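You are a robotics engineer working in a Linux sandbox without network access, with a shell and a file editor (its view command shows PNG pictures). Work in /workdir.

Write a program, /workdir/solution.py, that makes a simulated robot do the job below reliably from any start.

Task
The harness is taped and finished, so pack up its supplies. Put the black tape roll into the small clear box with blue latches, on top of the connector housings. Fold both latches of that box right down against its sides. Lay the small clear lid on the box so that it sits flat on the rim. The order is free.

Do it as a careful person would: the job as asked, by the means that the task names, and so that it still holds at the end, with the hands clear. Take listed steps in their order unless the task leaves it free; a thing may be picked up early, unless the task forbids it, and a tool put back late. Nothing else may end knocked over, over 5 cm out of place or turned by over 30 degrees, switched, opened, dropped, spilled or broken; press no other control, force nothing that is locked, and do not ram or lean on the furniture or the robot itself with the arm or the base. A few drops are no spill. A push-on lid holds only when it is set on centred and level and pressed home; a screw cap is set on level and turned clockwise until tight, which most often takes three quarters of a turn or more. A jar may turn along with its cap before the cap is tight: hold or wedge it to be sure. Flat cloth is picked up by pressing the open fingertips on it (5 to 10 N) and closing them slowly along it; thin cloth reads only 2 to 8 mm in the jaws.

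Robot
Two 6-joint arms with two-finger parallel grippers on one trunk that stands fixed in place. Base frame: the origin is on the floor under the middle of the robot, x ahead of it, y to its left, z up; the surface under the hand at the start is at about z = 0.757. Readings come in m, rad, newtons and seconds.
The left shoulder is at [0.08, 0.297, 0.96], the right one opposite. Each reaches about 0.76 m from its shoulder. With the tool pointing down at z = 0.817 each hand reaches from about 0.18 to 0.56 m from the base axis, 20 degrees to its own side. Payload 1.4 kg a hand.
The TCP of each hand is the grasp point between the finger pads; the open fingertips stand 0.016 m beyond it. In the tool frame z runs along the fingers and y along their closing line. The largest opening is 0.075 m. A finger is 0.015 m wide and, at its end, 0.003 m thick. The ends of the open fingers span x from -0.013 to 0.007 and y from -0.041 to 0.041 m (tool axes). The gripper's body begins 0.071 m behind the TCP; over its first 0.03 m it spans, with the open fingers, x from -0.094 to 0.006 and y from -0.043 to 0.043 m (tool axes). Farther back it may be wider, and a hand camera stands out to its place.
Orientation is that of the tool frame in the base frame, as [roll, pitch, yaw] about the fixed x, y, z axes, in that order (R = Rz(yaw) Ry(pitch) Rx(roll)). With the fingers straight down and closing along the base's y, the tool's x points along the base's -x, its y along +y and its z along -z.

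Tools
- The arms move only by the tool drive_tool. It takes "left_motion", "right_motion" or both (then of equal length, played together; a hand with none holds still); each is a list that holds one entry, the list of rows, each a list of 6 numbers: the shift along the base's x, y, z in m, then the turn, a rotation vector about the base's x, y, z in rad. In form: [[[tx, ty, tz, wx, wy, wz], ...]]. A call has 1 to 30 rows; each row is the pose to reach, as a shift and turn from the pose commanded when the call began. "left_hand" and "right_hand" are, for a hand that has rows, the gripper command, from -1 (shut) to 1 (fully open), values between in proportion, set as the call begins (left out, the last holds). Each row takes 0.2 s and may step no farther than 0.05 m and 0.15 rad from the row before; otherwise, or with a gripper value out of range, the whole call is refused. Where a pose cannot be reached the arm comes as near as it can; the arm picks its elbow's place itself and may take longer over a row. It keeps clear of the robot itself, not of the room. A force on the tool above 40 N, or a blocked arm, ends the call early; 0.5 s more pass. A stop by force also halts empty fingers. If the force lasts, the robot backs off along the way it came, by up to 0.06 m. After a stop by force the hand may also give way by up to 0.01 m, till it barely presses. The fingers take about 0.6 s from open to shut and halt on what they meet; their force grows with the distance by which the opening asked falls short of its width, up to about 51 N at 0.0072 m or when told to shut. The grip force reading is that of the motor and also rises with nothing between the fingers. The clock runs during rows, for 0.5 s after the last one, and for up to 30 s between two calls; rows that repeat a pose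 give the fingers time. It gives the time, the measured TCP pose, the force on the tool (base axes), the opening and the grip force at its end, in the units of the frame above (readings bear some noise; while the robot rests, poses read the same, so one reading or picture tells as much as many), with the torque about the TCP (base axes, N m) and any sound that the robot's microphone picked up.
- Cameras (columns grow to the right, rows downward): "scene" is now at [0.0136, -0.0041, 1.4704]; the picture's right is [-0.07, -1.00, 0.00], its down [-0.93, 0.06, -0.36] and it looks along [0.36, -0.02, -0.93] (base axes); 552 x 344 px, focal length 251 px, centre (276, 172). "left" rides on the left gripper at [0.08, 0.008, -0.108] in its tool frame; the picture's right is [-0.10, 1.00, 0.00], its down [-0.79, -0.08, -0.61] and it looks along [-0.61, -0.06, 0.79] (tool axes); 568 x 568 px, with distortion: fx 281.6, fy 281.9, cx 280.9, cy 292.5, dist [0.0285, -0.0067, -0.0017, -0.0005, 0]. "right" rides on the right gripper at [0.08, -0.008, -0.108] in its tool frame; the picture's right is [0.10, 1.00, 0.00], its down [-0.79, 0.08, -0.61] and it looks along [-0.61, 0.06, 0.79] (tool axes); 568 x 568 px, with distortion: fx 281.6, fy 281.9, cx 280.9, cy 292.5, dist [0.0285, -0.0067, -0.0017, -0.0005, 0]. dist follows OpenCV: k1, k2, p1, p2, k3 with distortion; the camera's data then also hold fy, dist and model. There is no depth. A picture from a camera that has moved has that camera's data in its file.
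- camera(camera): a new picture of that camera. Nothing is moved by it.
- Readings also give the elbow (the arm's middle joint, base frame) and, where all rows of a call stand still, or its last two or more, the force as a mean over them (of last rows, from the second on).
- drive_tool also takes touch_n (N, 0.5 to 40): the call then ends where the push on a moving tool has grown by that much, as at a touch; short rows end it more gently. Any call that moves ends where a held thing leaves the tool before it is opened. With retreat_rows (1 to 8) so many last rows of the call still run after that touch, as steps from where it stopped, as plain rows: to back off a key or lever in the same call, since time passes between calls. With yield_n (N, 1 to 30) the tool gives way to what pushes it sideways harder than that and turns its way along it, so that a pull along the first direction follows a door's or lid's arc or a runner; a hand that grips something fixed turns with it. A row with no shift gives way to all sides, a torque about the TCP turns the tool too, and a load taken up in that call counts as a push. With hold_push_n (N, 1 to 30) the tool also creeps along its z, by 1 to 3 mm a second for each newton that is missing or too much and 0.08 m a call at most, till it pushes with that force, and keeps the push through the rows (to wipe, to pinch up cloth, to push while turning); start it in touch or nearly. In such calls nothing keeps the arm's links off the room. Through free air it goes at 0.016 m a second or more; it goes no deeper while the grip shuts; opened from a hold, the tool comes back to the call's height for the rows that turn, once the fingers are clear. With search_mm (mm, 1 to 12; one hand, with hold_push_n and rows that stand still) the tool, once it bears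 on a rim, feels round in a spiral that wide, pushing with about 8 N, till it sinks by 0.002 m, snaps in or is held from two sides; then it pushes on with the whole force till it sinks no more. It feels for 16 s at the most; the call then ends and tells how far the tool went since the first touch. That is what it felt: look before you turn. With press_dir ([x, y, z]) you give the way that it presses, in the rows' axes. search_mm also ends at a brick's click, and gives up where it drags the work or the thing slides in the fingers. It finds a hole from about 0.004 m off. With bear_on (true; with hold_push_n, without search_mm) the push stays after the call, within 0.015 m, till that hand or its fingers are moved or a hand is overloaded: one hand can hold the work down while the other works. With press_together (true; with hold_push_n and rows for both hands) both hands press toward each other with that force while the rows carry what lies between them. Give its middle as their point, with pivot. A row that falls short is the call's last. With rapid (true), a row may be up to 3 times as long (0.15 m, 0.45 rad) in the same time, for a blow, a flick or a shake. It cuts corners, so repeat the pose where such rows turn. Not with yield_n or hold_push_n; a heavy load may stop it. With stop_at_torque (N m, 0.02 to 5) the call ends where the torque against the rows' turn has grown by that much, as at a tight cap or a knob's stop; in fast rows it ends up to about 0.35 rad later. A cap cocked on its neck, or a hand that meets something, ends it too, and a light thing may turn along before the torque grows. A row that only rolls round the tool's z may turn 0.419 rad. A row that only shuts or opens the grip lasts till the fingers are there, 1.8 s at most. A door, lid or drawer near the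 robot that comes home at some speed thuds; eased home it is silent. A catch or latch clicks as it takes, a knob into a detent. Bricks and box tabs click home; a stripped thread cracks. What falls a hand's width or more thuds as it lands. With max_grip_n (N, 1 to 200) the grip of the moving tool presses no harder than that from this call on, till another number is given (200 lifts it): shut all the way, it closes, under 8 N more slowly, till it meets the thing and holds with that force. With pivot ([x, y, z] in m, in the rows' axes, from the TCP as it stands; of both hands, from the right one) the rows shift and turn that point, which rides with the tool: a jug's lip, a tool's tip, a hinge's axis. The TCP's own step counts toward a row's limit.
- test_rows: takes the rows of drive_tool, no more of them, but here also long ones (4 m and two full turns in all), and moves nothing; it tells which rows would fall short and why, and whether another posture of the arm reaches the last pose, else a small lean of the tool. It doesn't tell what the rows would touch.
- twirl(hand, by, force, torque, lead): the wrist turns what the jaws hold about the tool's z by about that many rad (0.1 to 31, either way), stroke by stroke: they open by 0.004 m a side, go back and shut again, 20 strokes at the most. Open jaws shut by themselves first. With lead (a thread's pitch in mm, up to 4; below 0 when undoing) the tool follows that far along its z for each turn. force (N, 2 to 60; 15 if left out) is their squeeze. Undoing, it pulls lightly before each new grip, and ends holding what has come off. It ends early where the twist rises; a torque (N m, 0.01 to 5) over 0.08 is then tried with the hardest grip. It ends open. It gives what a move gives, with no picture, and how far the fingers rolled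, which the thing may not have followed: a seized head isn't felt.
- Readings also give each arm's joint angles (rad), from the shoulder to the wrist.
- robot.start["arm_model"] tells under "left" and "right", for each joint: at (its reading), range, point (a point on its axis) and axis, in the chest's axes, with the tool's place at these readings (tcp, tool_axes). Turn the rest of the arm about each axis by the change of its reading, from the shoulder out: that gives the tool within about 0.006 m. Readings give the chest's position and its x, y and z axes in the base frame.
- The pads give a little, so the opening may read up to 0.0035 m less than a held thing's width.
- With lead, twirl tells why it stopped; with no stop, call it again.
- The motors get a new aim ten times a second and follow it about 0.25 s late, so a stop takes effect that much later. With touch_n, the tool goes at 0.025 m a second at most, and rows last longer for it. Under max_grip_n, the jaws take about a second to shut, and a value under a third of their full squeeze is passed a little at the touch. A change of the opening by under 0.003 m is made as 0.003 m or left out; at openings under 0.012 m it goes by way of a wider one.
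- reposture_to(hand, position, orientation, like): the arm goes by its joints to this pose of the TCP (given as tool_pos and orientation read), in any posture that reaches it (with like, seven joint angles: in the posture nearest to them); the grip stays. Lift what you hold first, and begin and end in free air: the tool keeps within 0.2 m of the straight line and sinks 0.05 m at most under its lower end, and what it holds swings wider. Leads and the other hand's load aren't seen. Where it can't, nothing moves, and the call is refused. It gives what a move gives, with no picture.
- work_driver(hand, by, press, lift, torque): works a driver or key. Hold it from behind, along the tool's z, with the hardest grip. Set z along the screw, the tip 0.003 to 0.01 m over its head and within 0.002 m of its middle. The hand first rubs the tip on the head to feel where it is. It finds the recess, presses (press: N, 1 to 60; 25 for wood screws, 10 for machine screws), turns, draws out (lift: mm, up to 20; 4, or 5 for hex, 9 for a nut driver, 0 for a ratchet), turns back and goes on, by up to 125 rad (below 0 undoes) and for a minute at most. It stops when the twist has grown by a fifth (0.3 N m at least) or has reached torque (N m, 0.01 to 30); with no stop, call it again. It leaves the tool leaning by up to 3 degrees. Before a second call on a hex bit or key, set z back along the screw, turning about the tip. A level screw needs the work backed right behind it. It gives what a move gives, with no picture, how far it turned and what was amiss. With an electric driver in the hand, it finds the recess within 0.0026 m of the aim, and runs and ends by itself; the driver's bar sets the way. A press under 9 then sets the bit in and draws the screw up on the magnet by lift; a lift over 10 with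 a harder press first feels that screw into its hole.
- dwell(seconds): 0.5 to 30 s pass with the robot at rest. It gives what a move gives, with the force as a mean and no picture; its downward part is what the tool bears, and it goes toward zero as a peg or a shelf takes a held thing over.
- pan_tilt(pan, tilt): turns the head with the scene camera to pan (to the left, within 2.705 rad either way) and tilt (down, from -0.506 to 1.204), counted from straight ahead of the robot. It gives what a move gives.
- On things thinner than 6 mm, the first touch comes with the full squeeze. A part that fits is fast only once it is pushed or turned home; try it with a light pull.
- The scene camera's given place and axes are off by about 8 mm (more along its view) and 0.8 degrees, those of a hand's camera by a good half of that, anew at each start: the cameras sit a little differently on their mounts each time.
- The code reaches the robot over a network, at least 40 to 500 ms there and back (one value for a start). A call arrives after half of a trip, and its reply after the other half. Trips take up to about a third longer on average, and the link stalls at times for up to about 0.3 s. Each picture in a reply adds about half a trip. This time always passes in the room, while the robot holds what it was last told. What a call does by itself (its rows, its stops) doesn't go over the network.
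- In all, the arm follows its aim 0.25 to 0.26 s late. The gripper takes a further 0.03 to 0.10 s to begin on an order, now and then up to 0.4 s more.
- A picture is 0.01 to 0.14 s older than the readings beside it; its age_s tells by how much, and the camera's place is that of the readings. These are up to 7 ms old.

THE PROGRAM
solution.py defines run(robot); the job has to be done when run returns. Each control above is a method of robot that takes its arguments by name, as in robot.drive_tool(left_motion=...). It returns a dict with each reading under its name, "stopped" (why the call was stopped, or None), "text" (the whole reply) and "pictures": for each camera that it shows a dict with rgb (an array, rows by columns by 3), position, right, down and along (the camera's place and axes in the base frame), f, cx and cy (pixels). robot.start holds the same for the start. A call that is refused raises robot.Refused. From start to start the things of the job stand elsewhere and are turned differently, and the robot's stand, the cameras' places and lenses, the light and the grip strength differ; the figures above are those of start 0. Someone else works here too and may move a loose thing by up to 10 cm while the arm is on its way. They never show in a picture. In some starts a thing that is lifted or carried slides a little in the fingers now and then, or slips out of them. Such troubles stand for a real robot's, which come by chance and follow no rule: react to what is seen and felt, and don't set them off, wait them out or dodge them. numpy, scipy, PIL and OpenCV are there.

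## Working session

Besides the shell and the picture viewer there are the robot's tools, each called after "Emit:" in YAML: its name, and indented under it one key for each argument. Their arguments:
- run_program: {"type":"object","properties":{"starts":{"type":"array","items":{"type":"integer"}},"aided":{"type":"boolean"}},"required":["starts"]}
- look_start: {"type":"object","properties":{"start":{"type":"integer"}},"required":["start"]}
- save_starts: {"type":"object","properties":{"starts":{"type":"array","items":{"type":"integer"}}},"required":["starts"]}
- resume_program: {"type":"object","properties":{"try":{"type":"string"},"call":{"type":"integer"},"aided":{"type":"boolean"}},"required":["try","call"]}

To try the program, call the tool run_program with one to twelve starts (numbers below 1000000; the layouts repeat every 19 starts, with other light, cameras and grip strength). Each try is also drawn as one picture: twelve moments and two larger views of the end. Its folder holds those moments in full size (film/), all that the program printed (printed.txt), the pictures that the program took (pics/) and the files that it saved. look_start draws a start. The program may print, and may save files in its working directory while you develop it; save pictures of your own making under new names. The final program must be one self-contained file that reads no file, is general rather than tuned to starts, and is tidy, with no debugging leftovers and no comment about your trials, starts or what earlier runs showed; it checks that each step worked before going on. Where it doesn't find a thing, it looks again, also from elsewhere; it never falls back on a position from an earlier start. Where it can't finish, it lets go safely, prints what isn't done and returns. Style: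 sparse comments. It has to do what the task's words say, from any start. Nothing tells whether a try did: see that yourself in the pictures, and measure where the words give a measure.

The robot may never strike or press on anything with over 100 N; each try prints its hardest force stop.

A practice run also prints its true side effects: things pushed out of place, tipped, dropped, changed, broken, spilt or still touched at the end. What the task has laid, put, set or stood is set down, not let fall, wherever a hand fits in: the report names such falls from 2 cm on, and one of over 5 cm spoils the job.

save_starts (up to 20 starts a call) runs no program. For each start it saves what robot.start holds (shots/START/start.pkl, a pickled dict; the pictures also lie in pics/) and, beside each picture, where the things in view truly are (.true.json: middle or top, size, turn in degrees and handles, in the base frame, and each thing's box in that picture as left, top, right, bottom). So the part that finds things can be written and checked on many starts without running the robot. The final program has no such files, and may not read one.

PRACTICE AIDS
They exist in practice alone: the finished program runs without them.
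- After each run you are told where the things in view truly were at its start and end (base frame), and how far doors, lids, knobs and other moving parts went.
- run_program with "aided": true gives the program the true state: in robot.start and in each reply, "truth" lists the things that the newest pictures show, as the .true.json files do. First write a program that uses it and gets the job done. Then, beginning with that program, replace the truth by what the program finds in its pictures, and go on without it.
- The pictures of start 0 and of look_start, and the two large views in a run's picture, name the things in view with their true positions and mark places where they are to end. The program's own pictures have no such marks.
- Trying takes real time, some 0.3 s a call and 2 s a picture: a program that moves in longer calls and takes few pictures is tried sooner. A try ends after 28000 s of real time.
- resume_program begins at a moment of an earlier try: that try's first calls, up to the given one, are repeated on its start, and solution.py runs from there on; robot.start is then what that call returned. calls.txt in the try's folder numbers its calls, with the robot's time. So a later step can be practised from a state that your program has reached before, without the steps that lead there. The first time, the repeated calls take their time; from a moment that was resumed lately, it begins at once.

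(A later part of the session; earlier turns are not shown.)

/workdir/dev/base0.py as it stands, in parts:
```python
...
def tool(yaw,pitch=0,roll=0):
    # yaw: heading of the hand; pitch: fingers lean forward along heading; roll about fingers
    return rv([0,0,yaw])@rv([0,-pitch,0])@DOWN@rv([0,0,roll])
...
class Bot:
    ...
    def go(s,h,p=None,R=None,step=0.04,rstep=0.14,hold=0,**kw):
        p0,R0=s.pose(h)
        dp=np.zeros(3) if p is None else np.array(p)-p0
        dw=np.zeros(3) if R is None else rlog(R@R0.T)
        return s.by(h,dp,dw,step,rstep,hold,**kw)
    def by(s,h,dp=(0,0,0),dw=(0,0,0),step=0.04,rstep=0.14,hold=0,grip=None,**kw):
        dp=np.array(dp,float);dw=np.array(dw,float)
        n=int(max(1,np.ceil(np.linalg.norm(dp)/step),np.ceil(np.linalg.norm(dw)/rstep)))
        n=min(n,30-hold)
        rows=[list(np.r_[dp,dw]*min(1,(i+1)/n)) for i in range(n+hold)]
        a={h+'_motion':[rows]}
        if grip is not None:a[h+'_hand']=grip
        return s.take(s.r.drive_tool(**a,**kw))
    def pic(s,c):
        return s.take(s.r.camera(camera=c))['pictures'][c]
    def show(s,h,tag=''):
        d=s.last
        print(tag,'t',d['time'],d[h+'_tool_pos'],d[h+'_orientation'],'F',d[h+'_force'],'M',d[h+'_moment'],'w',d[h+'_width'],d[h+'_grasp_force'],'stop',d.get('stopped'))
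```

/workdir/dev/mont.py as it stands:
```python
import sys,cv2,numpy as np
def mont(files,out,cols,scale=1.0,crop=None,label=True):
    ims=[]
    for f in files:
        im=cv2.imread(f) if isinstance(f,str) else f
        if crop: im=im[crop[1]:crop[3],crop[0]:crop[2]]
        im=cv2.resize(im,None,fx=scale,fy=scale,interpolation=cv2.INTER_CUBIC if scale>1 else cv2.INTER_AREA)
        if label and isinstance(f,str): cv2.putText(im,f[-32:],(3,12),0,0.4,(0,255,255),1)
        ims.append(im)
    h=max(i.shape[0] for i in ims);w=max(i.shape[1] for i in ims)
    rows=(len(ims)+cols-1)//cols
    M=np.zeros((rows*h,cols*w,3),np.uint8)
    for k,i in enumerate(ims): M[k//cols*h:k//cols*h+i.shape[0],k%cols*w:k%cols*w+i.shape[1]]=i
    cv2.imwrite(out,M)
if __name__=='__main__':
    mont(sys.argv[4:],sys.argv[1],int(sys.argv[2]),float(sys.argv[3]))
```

View /workdir/dev/a.png

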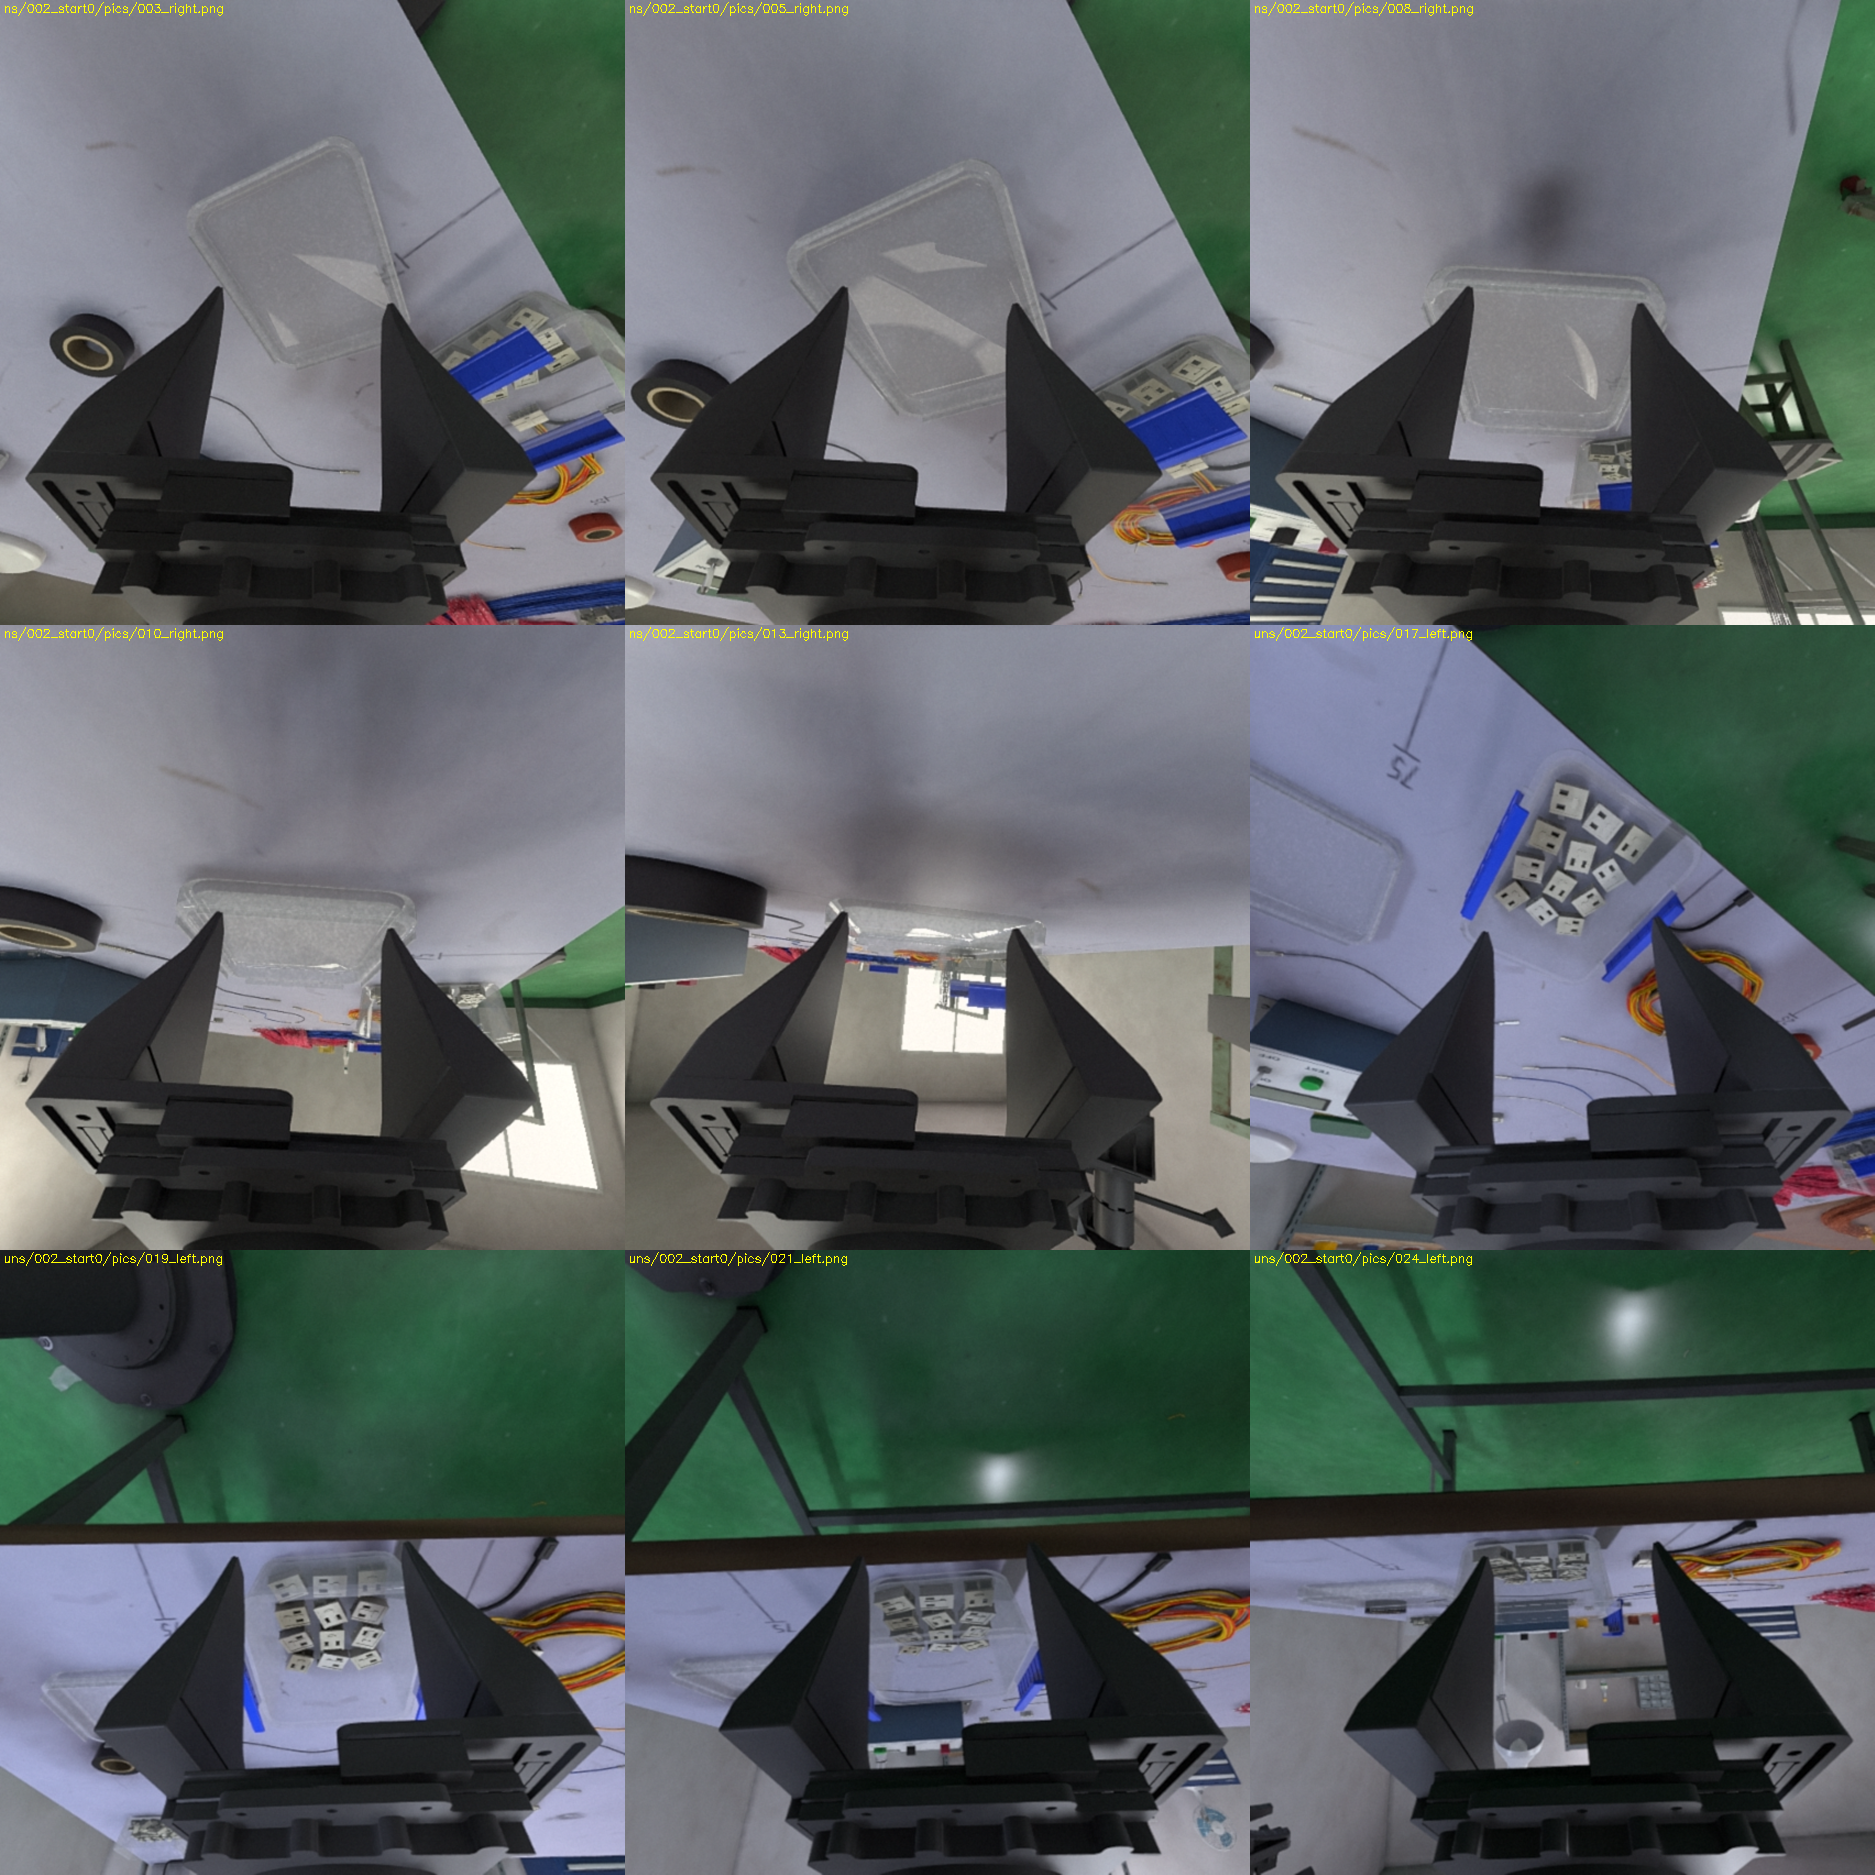

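```bash
cd /workdir; P=runs/002_start0/pics; python3 - <<'E'
import cv2,numpy as np,sys
sys.path.insert(0,'dev')
from mont import mont
P='runs/002_start0/pics/'
def c(f,x0,y0,x1,y1,s):
    im=cv2.imread(P+f)[y0:y1,x0:x1].astype(np.float32)
    m=np.median(im,(0,1)); im=np.clip((im-m)*2.5+128,0,255).astype(np.uint8)
    return cv2.resize(im[::-1,::-1],None,fx=s,fy=s,interpolation=cv2.INTER_CUBIC)
mont([c('005_right.png',130,130,410,400,3.3),c('008_right.png',130,200,410,420,3.3),c('010_right.png',130,200,410,350,3.3),c('013_right.png',150,220,410,330,3.5)],'dev/a.png',2)
E
```

```text
(no output)
```

View /workdir/dev/a.png

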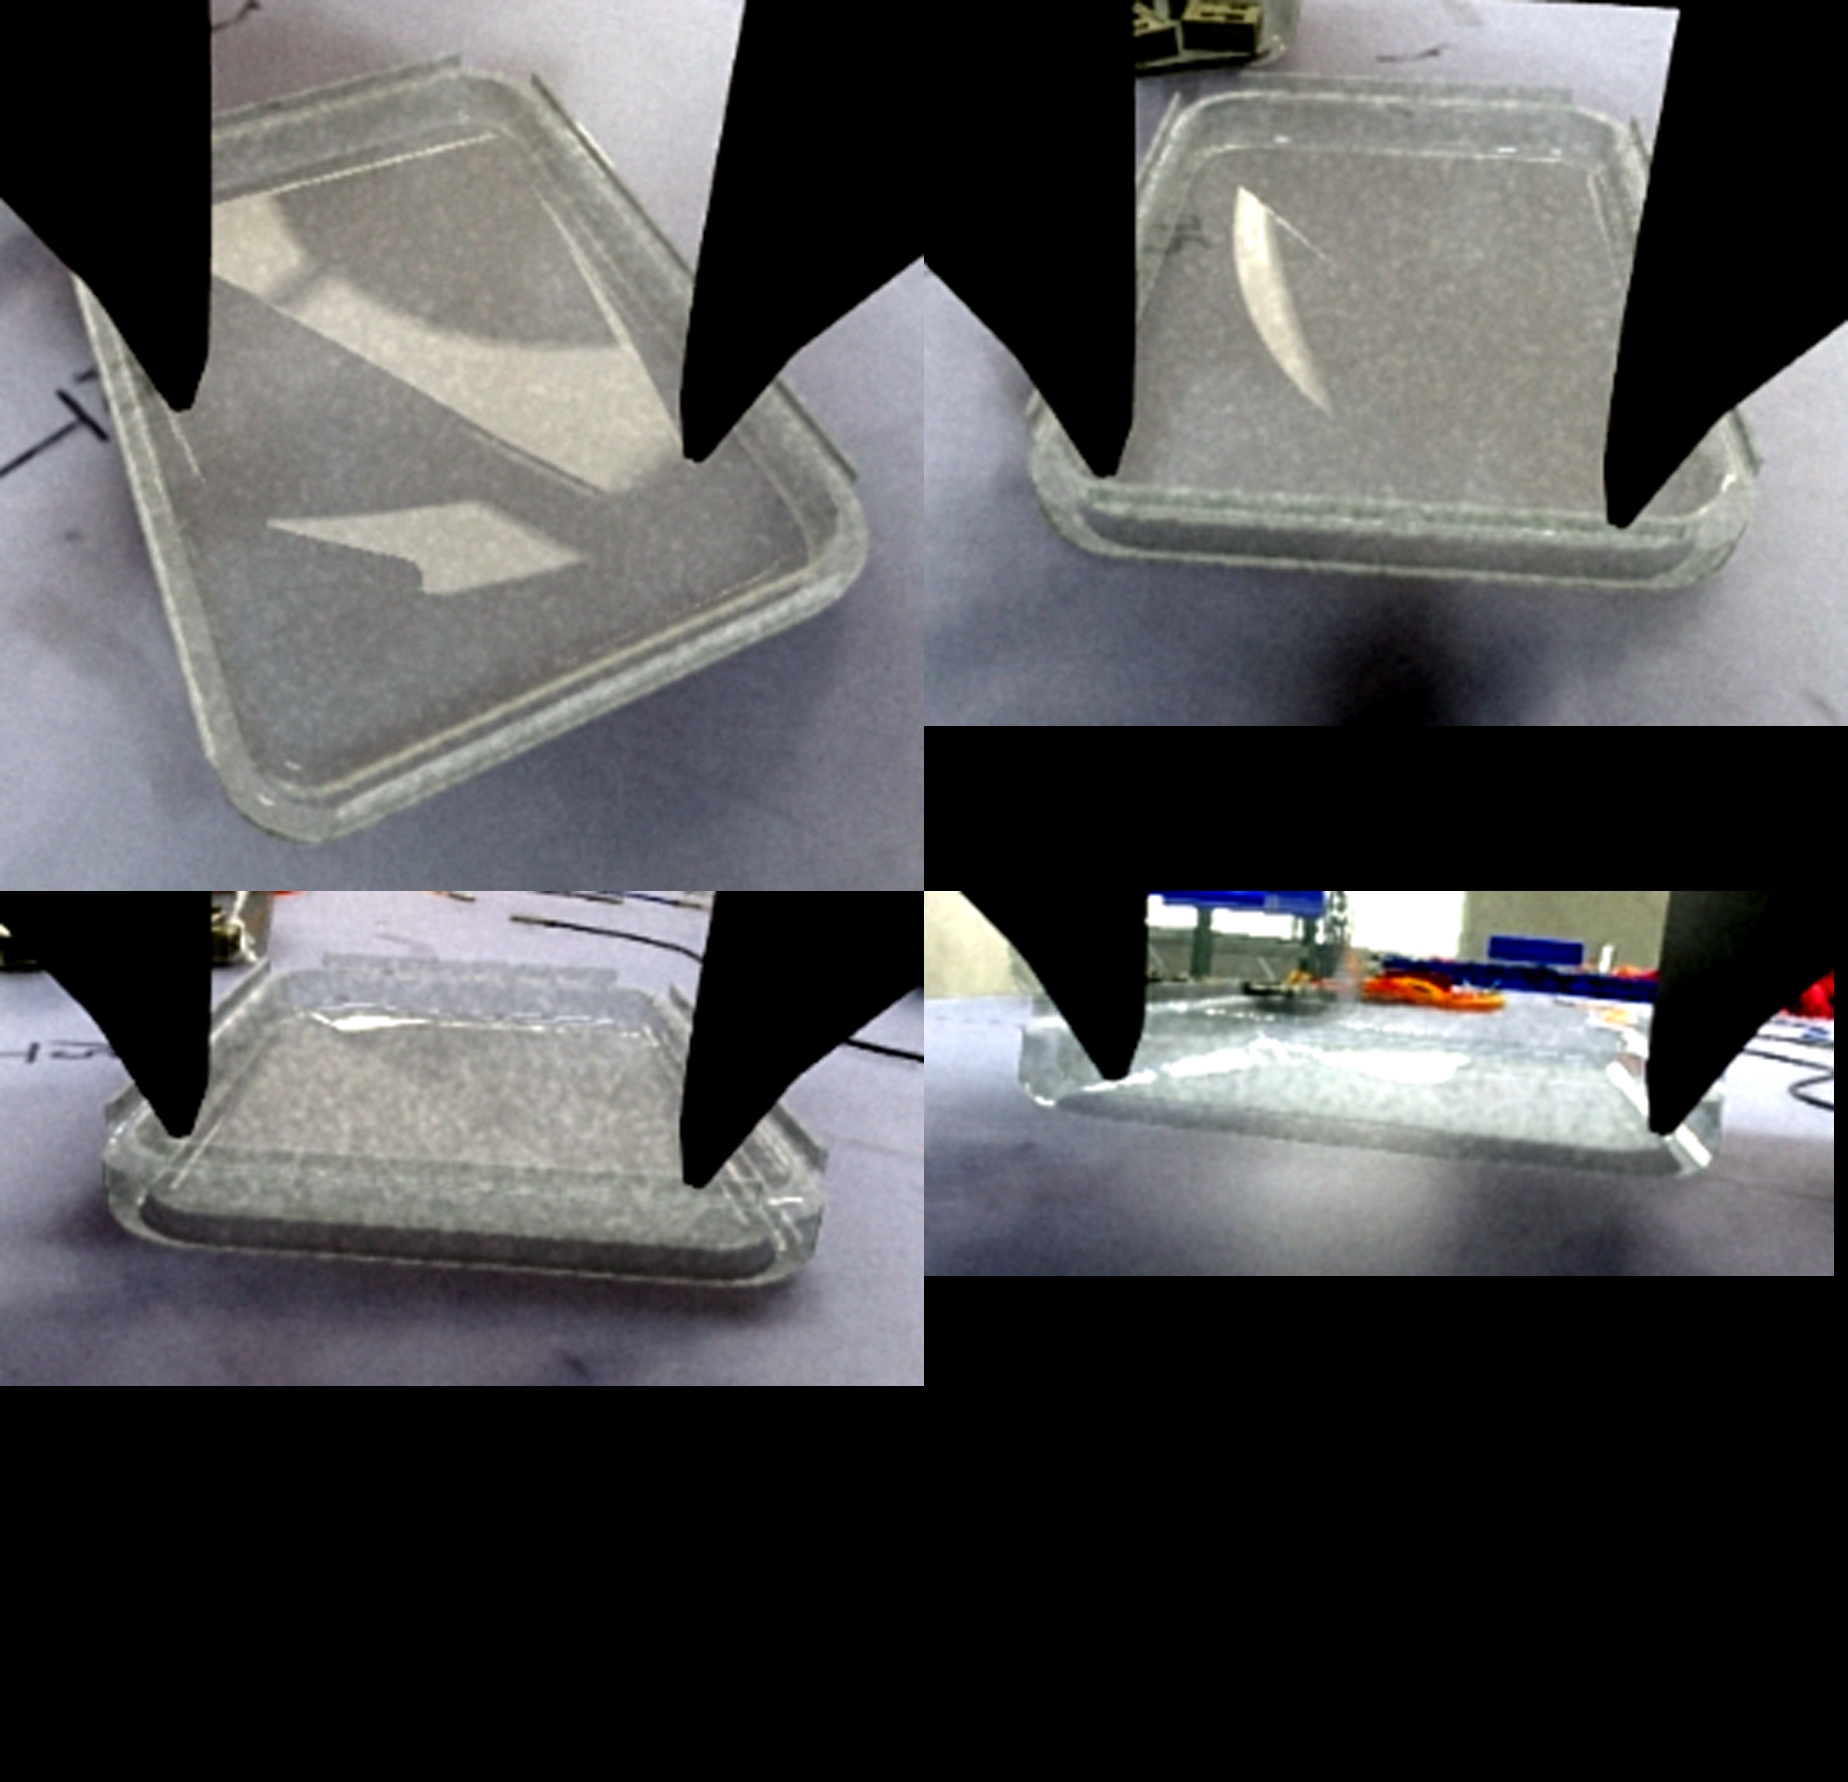

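```bash
cd /workdir; cat > dev/camerr.py <<'E'
import json,cv2,numpy as np,pickle,itertools
from scipy.optimize import least_squares
from scipy.spatial.transform import Rotation as Rot
np.set_printoptions(precision=1,suppress=True,linewidth=170)
def proj(c,R,t,P):
    X=(P-t)@R; x=X[:,:2]/X[:,2:]
    if 'dist' in c:
        k1,k2,p1,p2,k3=c['dist']; r2=(x**2).sum(1); a=1+k1*r2+k2*r2**2
        x=np.c_[x[:,0]*a+2*p1*x[:,0]*x[:,1]+p2*(r2+2*x[:,0]**2),x[:,1]*a+p1*(r2+2*x[:,1]**2)+2*p2*x[:,0]*x[:,1]]
    return x*[c['f'],c.get('fy',c['f'])]+[c['cx'],c['cy']]
S=np.array(list(itertools.product([-.5,.5],repeat=3)))
for s in range(19):
    d=pickle.load(open(f'shots/{s}/start.pkl','rb'))
    for cam in ['scene','left','right']:
        c=d['pictures'][cam]; R0=np.c_[c['right'],c['down'],c['along']]; U,_,V=np.linalg.svd(R0);R0=U@V; t0=c['position']
        obs=[]
        for t in json.load(open(f'shots/{s}/pics/000_{cam}.true.json'))['things']:
            if 'box' in t and 'size' in t and t['tilt']<5:
                obs.append(((S*t['size'])@Rot.from_euler('z',t['yaw'],degrees=True).as_matrix().T+t['centre'],np.array(t['box']),0))
            elif 'box' in t and 'housing' in t['name']:
                obs.append((np.array([t['centre']]),np.array(t['box']),1))
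        def res(x):
            R=Rot.from_rotvec(x[:3]).as_matrix()@R0; r=[]
            for P,b,k in obs:
                u=proj(c,R,t0+x[3:],P)
                r+=list(np.r_[u.min(0),u.max(0)]-b) if k==0 else list(u[0]-(b[:2]+b[2:])/2)
            return np.r_[r,x[3:]/0.05,x[:3]/0.2]
        if len(obs)<3: continue
        o=least_squares(res,np.zeros(6),loss='soft_l1')
        line=f'{s} {cam:6s} n={len(obs):2d} rot {np.degrees(o.x[:3])} shift {o.x[3:]*1000} rms {np.sqrt((o.fun**2).mean()):.2f} rms0 {np.sqrt((res(np.zeros(6))**2).mean()):.1f}'
        if cam!='scene':
            tcp=np.array(d[cam+'_tool_pos']); e=Rot.from_rotvec(o.x[:3]).as_matrix()@(tcp-t0)+t0+o.x[3:]-tcp
            line+=f' tcp err {e*1000}'
        print(line)
E
python3 dev/camerr.py
```

```text
0 scene  n= 9 rot [-2.8 -3.3 -1.8] shift [-51.8  45.9   3. ] rms 1.00 rms0 1.8
0 left   n=13 rot [-1.2 -4.2  0.2] shift [-22.3  10.1 -20.9] rms 4.95 rms0 5.7 tcp err [-14.5   8.1 -14.6]
0 right  n=11 rot [-4.3 -1.2 -1.1] shift [-31.1  16.6   7.8] rms 8.17 rms0 13.3 tcp err [-28.9   7.    9.3]
1 scene  n= 8 rot [0.6 0.3 0.1] shift [ -3.4 -21.4  44.8] rms 1.17 rms0 3.3
1 left   n=12 rot [-4.1  2.6  1.4] shift [ 2.9 16.2 -6.6] rms 6.67 rms0 9.6 tcp err [-1.6 10.4 -9.2]
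1 right  n=11 rot [-2.8  5.7 -0.1] shift [22.9 -8.3 35.4] rms 6.58 rms0 13.9 tcp err [ 12.  -13.7  27.5]
2 scene  n= 9 rot [-6.1  0.1 -2. ] shift [-13.1  78.   23.5] rms 1.39 rms0 3.5
2 left   n=13 rot [-2.5  0.9 -5.6] shift [-9.2 29.6 -6.5] rms 3.16 rms0 15.9 tcp err [-12.5  17.2  -7.1]
2 right  n= 5 rot [-7.1  1.4 -0.3] shift [ 2.5 31.2 31.5] rms 8.64 rms0 14.3 tcp err [-0.1 17.3 29.5]
3 scene  n= 9 rot [-2.1  0.7 -1.8] shift [-0.8 53.6 17. ] rms 2.23 rms0 3.0
3 left   n=11 rot [-0.2  1.5  0.6] shift [12.6  3.1 15.5] rms 7.85 rms0 9.1 tcp err [ 9.9  3.6 13.5]
3 right  n= 3 rot [4.7 0.9 2.8] shift [ -9.6 -70.6  17.7] rms 20.19 rms0 22.5 tcp err [-12.  -58.   17.6]
4 scene  n=13 rot [ 0.6 -1.8  1.1] shift [-26.6  -1.1  -9.4] rms 1.31 rms0 3.6
4 left   n=13 rot [ 5.7 28.   0.5] shift [174.8 -21.6 179.7] rms 7.74 rms0 16.0 tcp err [114.5  -8.9 154.8]
4 right  n=13 rot [-2.4 -3.4 -3.3] shift [-28.2  24.3  -2.9] rms 2.96 rms0 5.3 tcp err [-21.9  15.2   2. ]
5 scene  n= 7 rot [-13.4   2.   -1.8] shift [-36.1 199.2 121.3] rms 2.99 rms0 5.1
5 left   n=11 rot [-0.9 -0.5 -1.7] shift [ -8.8  28.6 -20.6] rms 3.61 rms0 9.5 tcp err [ -8.2  24.5 -19.8]
5 right  n= 9 rot [-1.4 -0.9 -6.5] shift [-15.8  36.8  22.3] rms 9.58 rms0 11.6 tcp err [-14.1  24.8  23.6]
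6 scene  n= 6 rot [-0.9  1.6  0.7] shift [-4.4 17.8 46.3] rms 1.65 rms0 2.3
6 left   n=11 rot [-1.8  0.4  3.2] shift [-8.9  5.6  3.6] rms 8.19 rms0 8.5 tcp err [-9.1  6.6  3.3]
6 right  n=11 rot [ 1.8  1.  -0.1] shift [ 4.5 -5.  21.4] rms 3.71 rms0 7.3 tcp err [ 2.6 -1.7 20.3]
7 scene  n= 8 rot [-4.3  2.  -2.9] shift [17.2 90.9 32. ] rms 0.91 rms0 2.0
7 left   n= 7 rot [-0.3  0.8 -7.4] shift [15.3 47.9 -6.4] rms 6.74 rms0 11.4 tcp err [11.9 37.4 -7.4]
7 right  n=11 rot [0.1 0.1 4.8] shift [  6.5 -10.6  18. ] rms 4.35 rms0 10.7 tcp err [ 5.4 -3.5 17.9]
8 scene  n= 6 rot [-8.2 -1.2 -1.5] shift [-18.3 117.9  11.2] rms 1.74 rms0 3.1
8 left   n=11 rot [-1.1 -1.  -1.8] shift [-6.8 13.9  6.3] rms 6.15 rms0 8.2 tcp err [-5.3  9.3  7.9]
8 right  n= 5 rot [-4.5  1.4 -1.7] shift [-7.7 14.7 27.3] rms 7.12 rms0 12.2 tcp err [-10.4   3.9  25.1]
9 scene  n= 7 rot [-2.5  0.4 -2.1] shift [-10.6  29.6  19.1] rms 1.94 rms0 4.2
9 left   n=10 rot [ 3.   6.1 -0.5] shift [ 20.6  57.1 112.5] rms 8.53 rms0 11.7 tcp err [  8.5  62.4 104.4]
9 right  n= 8 rot [-3.8 -1.2  0.5] shift [-8.  26.8 14. ] rms 4.17 rms0 6.1 tcp err [-5.9 20.4 15.3]
10 scene  n=11 rot [-0.9  0.3 -1.7] shift [-26.1  18.6  29.5] rms 2.12 rms0 3.1
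10 left   n=12 rot [-0.1  1.6 -1.9] shift [ 3.  12.8  7.6] rms 2.18 rms0 7.1 tcp err [-0.4 10.   5.5]
10 right  n= 9 rot [-4.1 -0.1 -1.9] shift [ 1.7 11.9  8.7] rms 3.72 rms0 10.6 tcp err [2.1 1.6 8.7]
11 scene  n= 8 rot [ 0.1 -7.3 -0.7] shift [-118.6   -6.9  -18.4] rms 1.78 rms0 3.0
11 left   n=13 rot [ 0.1 -5.8 -2.5] shift [-29.9   0.1 -12.6] rms 3.01 rms0 8.4 tcp err [-19.8  -3.4  -4.1]
11 right  n= 8 rot [-4.3 -3.1 -2.7] shift [-22.3  20.3 -15.4] rms 5.09 rms0 10.7 tcp err [-16.7   8.5 -11. ]
12 scene  n= 7 rot [-3.  -0.  -1.3] shift [-23.5  57.5  15.4] rms 1.45 rms0 2.9
12 left   n= 6 rot [-5.6 11.3 -1.1] shift [17.3 89.  52.3] rms 3.58 rms0 12.6 tcp err [-5.6 76.4 40. ]
12 right  n= 7 rot [-4.3  1.9  0.3] shift [ 1.4 -7.3  8.8] rms 5.33 rms0 17.3 tcp err [ -2.1 -14.9   5.8]
13 scene  n=12 rot [-1.7 -2.2  0.1] shift [-47.3  19.2   0.8] rms 1.63 rms0 2.3
13 left   n=12 rot [-0.9 -1.1  2.7] shift [-2.4  5.4 -0.3] rms 1.70 rms0 12.1 tcp err [-0.1  7.4  1.3]
13 right  n= 7 rot [-0.8 -3.8  1.5] shift [-25.2  13.3   6.5] rms 3.38 rms0 10.9 tcp err [-18.4  14.1  12. ]
14 scene  n= 8 rot [-8.2 -3.3 -0.6] shift [-48.1 115.8 -13.4] rms 1.90 rms0 2.7
14 left   n=11 rot [-0.3  5.  -1.8] shift [18.1 22.1 35.6] rms 7.94 rms0 9.7 tcp err [ 8.2 19.1 29.2]
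14 right  n= 6 rot [-1.7  0.3 -3.7] shift [-9.6 14.8 11.2] rms 12.53 rms0 13.0 tcp err [-10.    6.4  10.6]
15 scene  n=10 rot [-2.8  0.4 -1.2] shift [-17.   49.9  33.2] rms 1.26 rms0 2.0
15 left   n=13 rot [-3.4 -5.2 -4.7] shift [-17.3  21.  -22.1] rms 7.25 rms0 15.7 tcp err [ -8.8   8.  -13.6]
15 right  n= 5 rot [-3.6  3.1 -1.2] shift [-1.9 20.2 45.4] rms 2.52 rms0 4.8 tcp err [-7.8 11.7 41. ]
16 scene  n=13 rot [-0.5 -0.5 -1.2] shift [-17.7  21.3  -9.3] rms 2.82 rms0 3.7
16 left   n=11 rot [-1.7 -0.2  2.3] shift [-4.7  8.8  9.3] rms 1.70 rms0 8.9 tcp err [-4.1  8.8  9.8]
16 right  n= 8 rot [ -0.2 -10.7  -0.6] shift [-55.2  -1.6 -44. ] rms 5.64 rms0 8.5 tcp err [-36.5  -2.9 -27.2]
17 scene  n=10 rot [-6.8 -2.7 -2.8] shift [-34.7 110.5 -41.1] rms 2.45 rms0 4.1
17 left   n=12 rot [-3.4  9.  -4.4] shift [41.7 68.2 43.6] rms 10.10 rms0 17.8 tcp err [22.7 55.9 33.4]
17 right  n= 8 rot [-3.7 -1.5 -1.3] shift [-10.7  28.3  16.5] rms 4.07 rms0 5.9 tcp err [-7.8 19.5 18.5]
18 scene  n=10 rot [-0.9  1.5 -1.2] shift [-1.6 23.4 16.5] rms 1.31 rms0 2.8
18 left   n= 8 rot [2.8 0.4 0.2] shift [ -2.6 -24.4  38.6] rms 3.42 rms0 8.0 tcp err [ -3.5 -18.7  37.7]
18 right  n=11 rot [-1.7 -1.4 -0.1] shift [-6.9 27.5 12.5] rms 5.33 rms0 10.5 tcp err [-4.3 24.3 14.4]
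```

```bash
cd /workdir; cat > dev/drawbox.py <<'E'
import json,cv2,numpy as np,pickle,itertools,sys
sys.path.insert(0,'dev')
from mont import mont
from scipy.spatial.transform import Rotation as Rot
def proj(c,R,t,P):
    X=(P-t)@R; x=X[:,:2]/X[:,2:]
    if 'dist' in c:
        k1,k2,p1,p2,k3=c['dist']; r2=(x**2).sum(1); a=1+k1*r2+k2*r2**2
        x=np.c_[x[:,0]*a+2*p1*x[:,0]*x[:,1]+p2*(r2+2*x[:,0]**2),x[:,1]*a+p1*(r2+2*x[:,1]**2)+2*p2*x[:,0]*x[:,1]]
    return x*[c['f'],c.get('fy',c['f'])]+[c['cx'],c['cy']]
ims=[]
for s,cam in [(2,'left'),(2,'right'),(4,'right'),(17,'left')]:
    d=pickle.load(open(f'shots/{s}/start.pkl','rb'));c=d['pictures'][cam]
    R0=np.c_[c['right'],c['down'],c['along']]
    k=2.4
    im=cv2.resize(c['rgb'][...,::-1],None,fx=k,fy=k,interpolation=cv2.INTER_CUBIC)
    for t in json.load(open(f'shots/{s}/pics/000_{cam}.true.json'))['things']:
        if 'box' in t:
            b=(np.array(t['box'])*k).astype(int); cv2.rectangle(im,b[:2],b[2:],(255,0,255),1)
        if 'centre' in t:
            u=proj(c,R0,c['position'],np.array([t['centre']]))[0]*k; cv2.circle(im,u.astype(int),3,(0,255,255),-1)
    ims.append(im[300:1000,0:1200] if cam=='left' else im[300:1000,160:1360])
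mont(ims,'dev/a.png',2,0.8)
E
python3 dev/drawbox.py
```

```text
(no output)
```

View /workdir/dev/a.png

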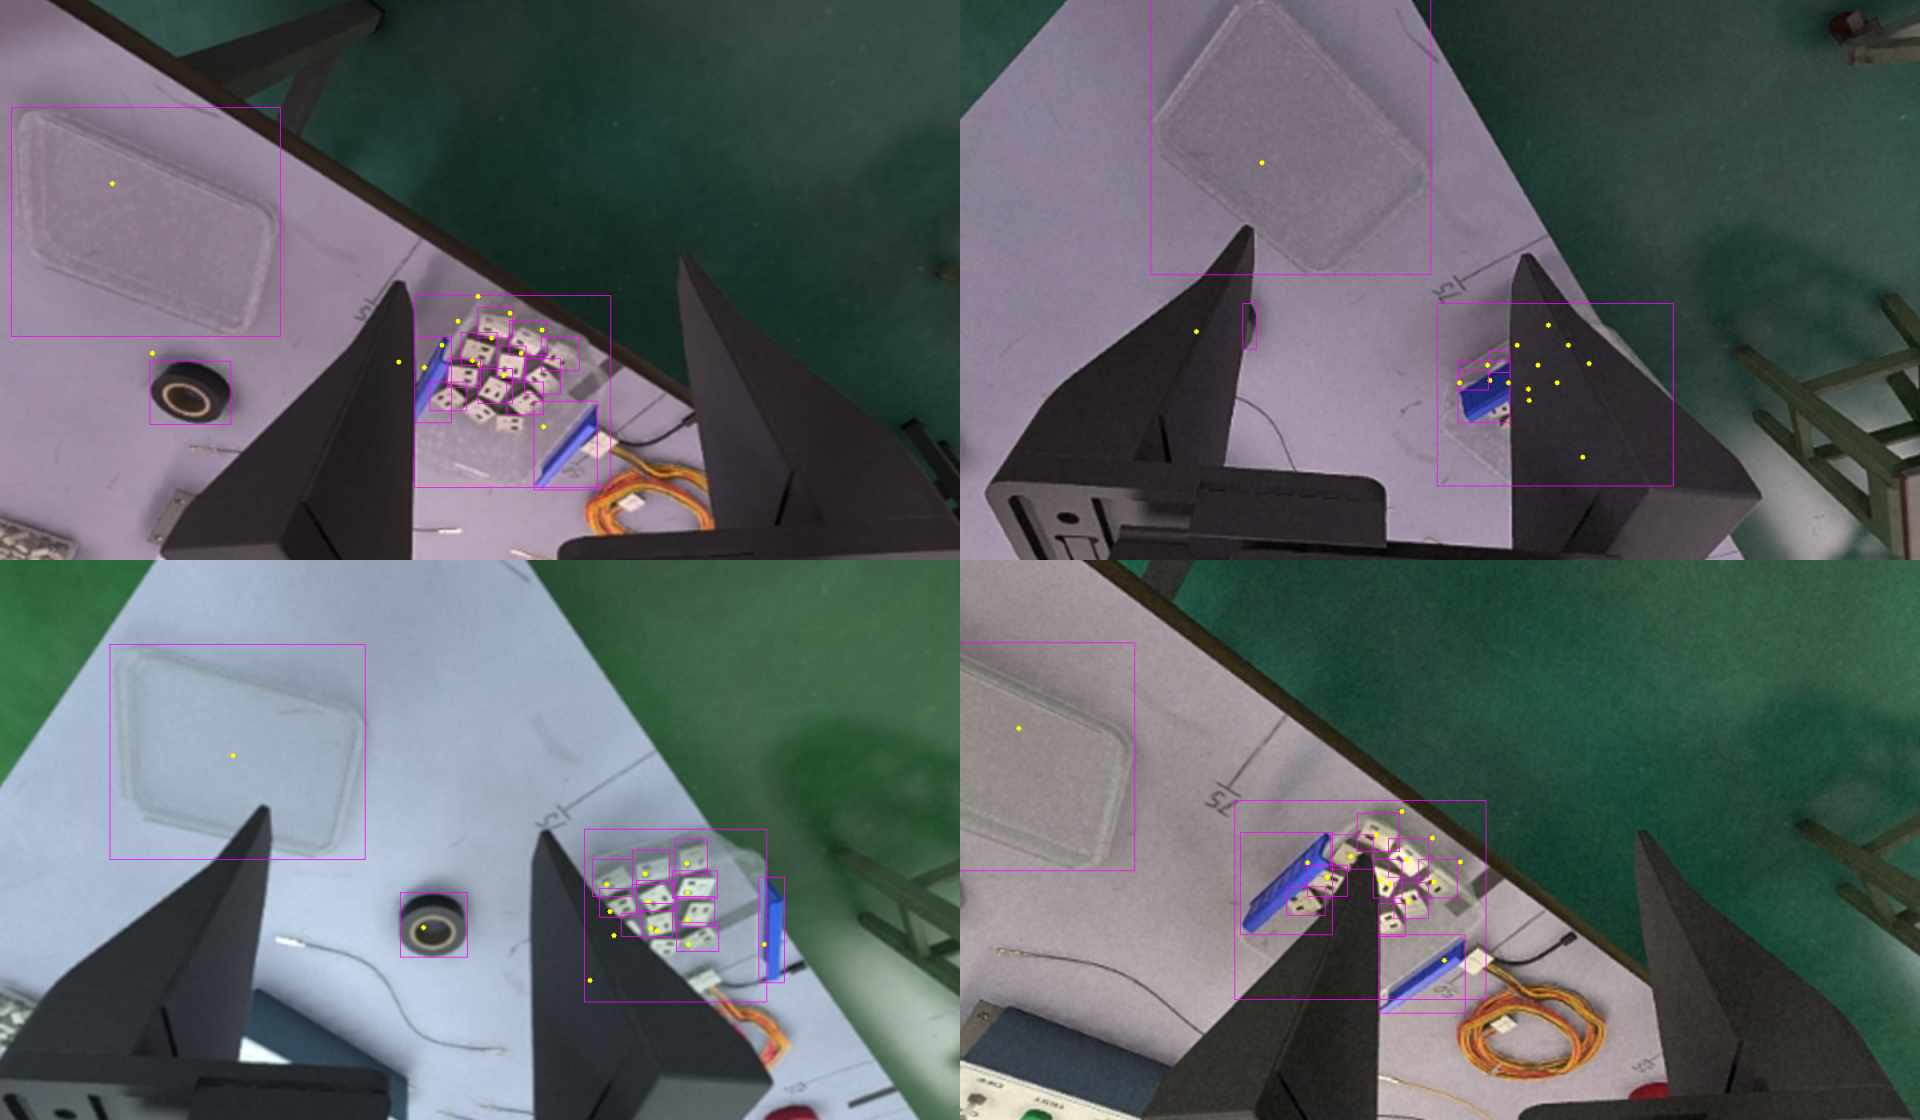

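```bash
cd /workdir; cat > dev/e2.py <<'E'
def run(robot):
    b=Bot(robot)
    def tr(n):
        t=b.truth[n]; print('   TRUE',n,{k:t[k] for k in t if k in('centre','yaw','tilt','foot_top_z','now')})
    lid=np.array(b.truth['small box lid']['centre'])
    b.go('left',[0.25,0.35,1.0],tool(0))
    b.go('right',lid+[0,0,0.08],tool(0.52),grip=-1); b.pic('right'); tr('small box lid')
    lid=np.array(b.truth['small box lid']['centre']); a=np.radians(b.truth['small box lid']['yaw'])
    ex=np.array([np.cos(a),np.sin(a),0]); ey=np.array([-np.sin(a),np.cos(a),0])
    R=tool(a-np.pi/2)
    for off in [0*ex,-0.09*ex,-0.0595*ex,-0.052*ex]:
        b.go('right',lid+off+[0,0,0.045],R); b.go('right',lid+off+[0,0,0.045],R); b.show('right','above')
        d=b.by('right',[0,0,-0.055],step=0.005,touch_n=4); b.show('right','touch'); print(d['text'][:300].split('\n')[0])
        b.pic('right'); tr('small box lid')
        b.by('right',[0,0,0.04]); b.show('right','up')
    lid=np.array(b.truth['small box lid']['centre'])
    g=lid-0.058*ex
    b.go('right',g+[0,0,0.05],R,grip=0); b.go('right',g+[0,0,0.05],R);b.pic('right')
    b.go('right',g+[0,0,0.011],R,step=0.01); b.show('right','down'); b.pic('right')
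    b.by('right',hold=4,grip=-1); b.show('right','shut'); b.pic('right'); tr('small box lid')
    b.by('right',[0,0,0.1]); b.show('right','lift'); b.pic('right'); tr('small box lid')
    b.go('right',[0.30,0.1,0.92],tool(0.6)); b.show('right'); b.pic('right'); tr('small box lid')
    lid=np.array(b.truth['small box lid']['centre'])
    for off,Rl in [([-0.03,0.12,-0.00],tool(-0.97,0.8)),([-0.03,0.12,-0.03],tool(-0.97,1.1))]:
        b.go('left',lid+off,Rl); b.show('left'); b.pic('left')
    b.pic('scene')
E
cat dev/base0.py dev/e2.py > solution.py
```

```text
(no output)
```

Emit:
run_program:
  starts: [0]
  aided: true

```text
start 0: the program ran to its end; ended at 44 s after 39 calls; force stops 0; side effects: small lid is still touched; picture: runs/003_start0/film.png
truly, at the start (base frame, m): left latch of the small parts box middle [0.498, 0.196, 0.821], turned to 180.0 degrees (shut 0.0, open 180.0); right latch of the small parts box middle [0.424, 0.094, 0.821], turned to 180.0 degrees (shut 0.0, open 180.0); insulating tape middle [0.48, -0.212, 0.766], turned 19.0 degrees; small parts box middle [0.461, 0.145, 0.785], turned -126.0 degrees; small box lid middle [0.388, -0.03, 0.767], turned 120.0 degrees; small box rim top [0.461, 0.145, 0.812], turned -126.0 degrees; connector housing middle [0.423, 0.172, 0.766], turned 141.0 degrees; connector housing middle [0.406, 0.147, 0.766], turned 162.0 degrees; connector housing middle [0.441, 0.197, 0.766], turned -125.0 degrees; connector housing middle [0.448, 0.154, 0.766], turned -107.0 degrees; connector housing middle [0.43, 0.13, 0.766], turned -27.0 degrees; connector housing middle [0.466, 0.179, 0.766], turned 123.0 degrees; connector housing middle [0.473, 0.136, 0.766], turned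 -126.0 degrees; connector housing middle [0.455, 0.112, 0.766], turned -17.0 degrees; connector housing middle [0.491, 0.161, 0.766], turned 32.0 degrees; small black harness plug middle [0.504, 0.304, 0.76], turned 137.0 degrees
truly, at the end (base frame, m): left latch of the small parts box middle [0.498, 0.196, 0.821], turned to 180.0 degrees (shut 0.0, open 180.0); right latch of the small parts box middle [0.424, 0.094, 0.821], turned to 180.0 degrees (shut 0.0, open 180.0); insulating tape middle [0.48, -0.212, 0.766], turned 19.0 degrees; small parts box middle [0.461, 0.145, 0.785], turned -126.0 degrees; small box lid middle [0.284, 0.107, 0.9], turned 124.0 degrees; small box rim top [0.461, 0.145, 0.812], turned -126.0 degrees; connector housing middle [0.406, 0.147, 0.766], turned 162.0 degrees; connector housing middle [0.43, 0.13, 0.766], turned -27.0 degrees; connector housing middle [0.423, 0.172, 0.766], turned 141.0 degrees; connector housing middle [0.455, 0.112, 0.766], turned -17.0 degrees; connector housing middle [0.441, 0.197, 0.766], turned -125.0 degrees; connector housing middle [0.448, 0.154, 0.766], turned -107.0 degrees; connector housing middle [0.48, 0.094, 0.766], turned -149.0 degrees; connector housing middle [0.473, 0.136, 0.766], turned -126.0 degrees; connector housing middle [0.498, 0.118, 0.766], turned -57.0 degrees; connector housing middle [0.466, 0.179, 0.766], turned 123.0 degrees
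truly, parts that move: left latch of the small parts box turns from 0 (shut) to 180 (open) degrees: 180 at the start, 180 to 180 on the way, 180 at the end; right latch of the small parts box turns from 0 (shut) to 180 (open) degrees: 180 at the start, 180 to 180 on the way, 180 at the end; tester power switch turns from -22 (shut) to 22 (open) degrees: -22 at the start, -22 to -22 on the way, -22 at the end; test button slides from 0 (shut) to 4 (open) mm: -0 at the start, -0 to -0 on the way, -0 at the end
top_z': [0.757, 0.777]}
up t 15.8 [0.4311, -0.1085, 0.8081] [3.14, -0.013, -2.617] F [-0.4, 0.2, -4.0] M [0.0, -0.06, 0.03] w 0.0 39.4 stop None
above t 17.8 [0.4192, -0.0805, 0.8142] [3.14, 0.007, -2.62] F [5.6, 3.5, -0.7] M [0.0, 0.07, 0.05] w 0.0 39.3 stop None
touch t 19.0 [0.418, -0.0812, 0.8113] [-3.142, 0.005, -2.62] F [0.3, -0.4, 0.0] M [0.03, 0.02, 0.03] w 0.0 38.6 stop stopped in row 2 (right hand): the force on the tool changed by as much as was asked; the commanded pose now lies on the row's line, as far along as the tool got
time: 19.0
   TRUE small box lid {'centre': [0.378, -0.128, 0.767], 'yaw': 121.0, 'tilt': 0, 'foot_top_z': [0.757, 0.777]}
up t 20.5 [0.4172, -0.0841, 0.8483] [3.141, 0.004, -2.623] F [-0.6, -0.3, -2.3] M [0.06, -0.01, 0.02] w 0.0 39.6 stop None
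above t 22.6 [0.4113, -0.0756, 0.8062] [-3.14, -0.012, -2.618] F [3.0, 1.9, 1.2] M [0.0, 0.04, 0.04] w 0.0 39.6 stop None
touch t 23.8 [0.4119, -0.0761, 0.805] [-3.14, -0.014, -2.618] F [5.6, 2.6, -1.1] M [-0.02, 0.01, -0.01] w 0.0 39.1 stop stopped in row 2 (right hand): the force on the tool changed by as much as was asked; the commanded pose now lies on the row's line, as far along as the tool got
time: 23.8
   TRUE small box lid {'centre': [0.378, -0.128, 0.767], 'yaw': 121.0, 'tilt': 0, 'foot_top_z': [0.757, 0.777]}
up t 25.3 [0.4074, -0.0806, 0.8366] [-3.14, -0.038, -2.621] F [2.8, 1.6, -1.9] M [0.0, 0.0, -0.07] w 0.0 39.6 stop None
down t 29.9 [0.411, -0.1785, 0.7864] [-3.136, 0.023, -2.618] F [0.5, -0.3, 1.2] M [-0.03, 0.02, -0.05] w 0.0381 0.0 stop None
shut t 32.6 [0.4108, -0.1789, 0.7864] [3.141, 0.022, -2.62] F [-0.7, 0.6, 1.6] M [0.02, -0.01, -0.05] w 0.005 51.0 stop None
   TRUE small box lid {'centre': [0.382, -0.131, 0.767], 'yaw': 120.0, 'tilt': 0, 'foot_top_z': [0.757, 0.777]}
lift t 34.5 [0.4068, -0.1799, 0.8717] [3.136, -0.005, -2.618] F [2.0, 1.8, -2.8] M [-0.01, -0.05, 0.01] w 0.005 50.6 stop None
   TRUE small box lid {'centre': [0.378, -0.133, 0.852], 'yaw': 120.0, 'tilt': 2, 'foot_top_z': [0.84, 0.864]}
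 t 37.4 [0.3137, 0.0669, 0.9262] [3.136, 0.026, -2.545] F [-4.7, -6.2, -1.4] M [0.04, 0.02, 0.06] w 0.005 51.1 stop None
   TRUE small box lid {'centre': [0.284, 0.107, 0.9], 'yaw': 124.0, 'tilt': 4, 'foot_top_z': [0.885, 0.914]}
 t 40.5 [0.2556, 0.2296, 0.9014] [-3.135, 0.792, 2.19] F [2.2, 2.9, 1.8] M [0.0, 0.09, -0.01] w 0.075 0.1 stop None
 t 42.4 [0.253, 0.2252, 0.8776] [3.129, 1.023, 2.152] F [1.2, -0.5, 1.8] M [0.02, 0.09, 0.03] w 0.075 0.0 stop None
```

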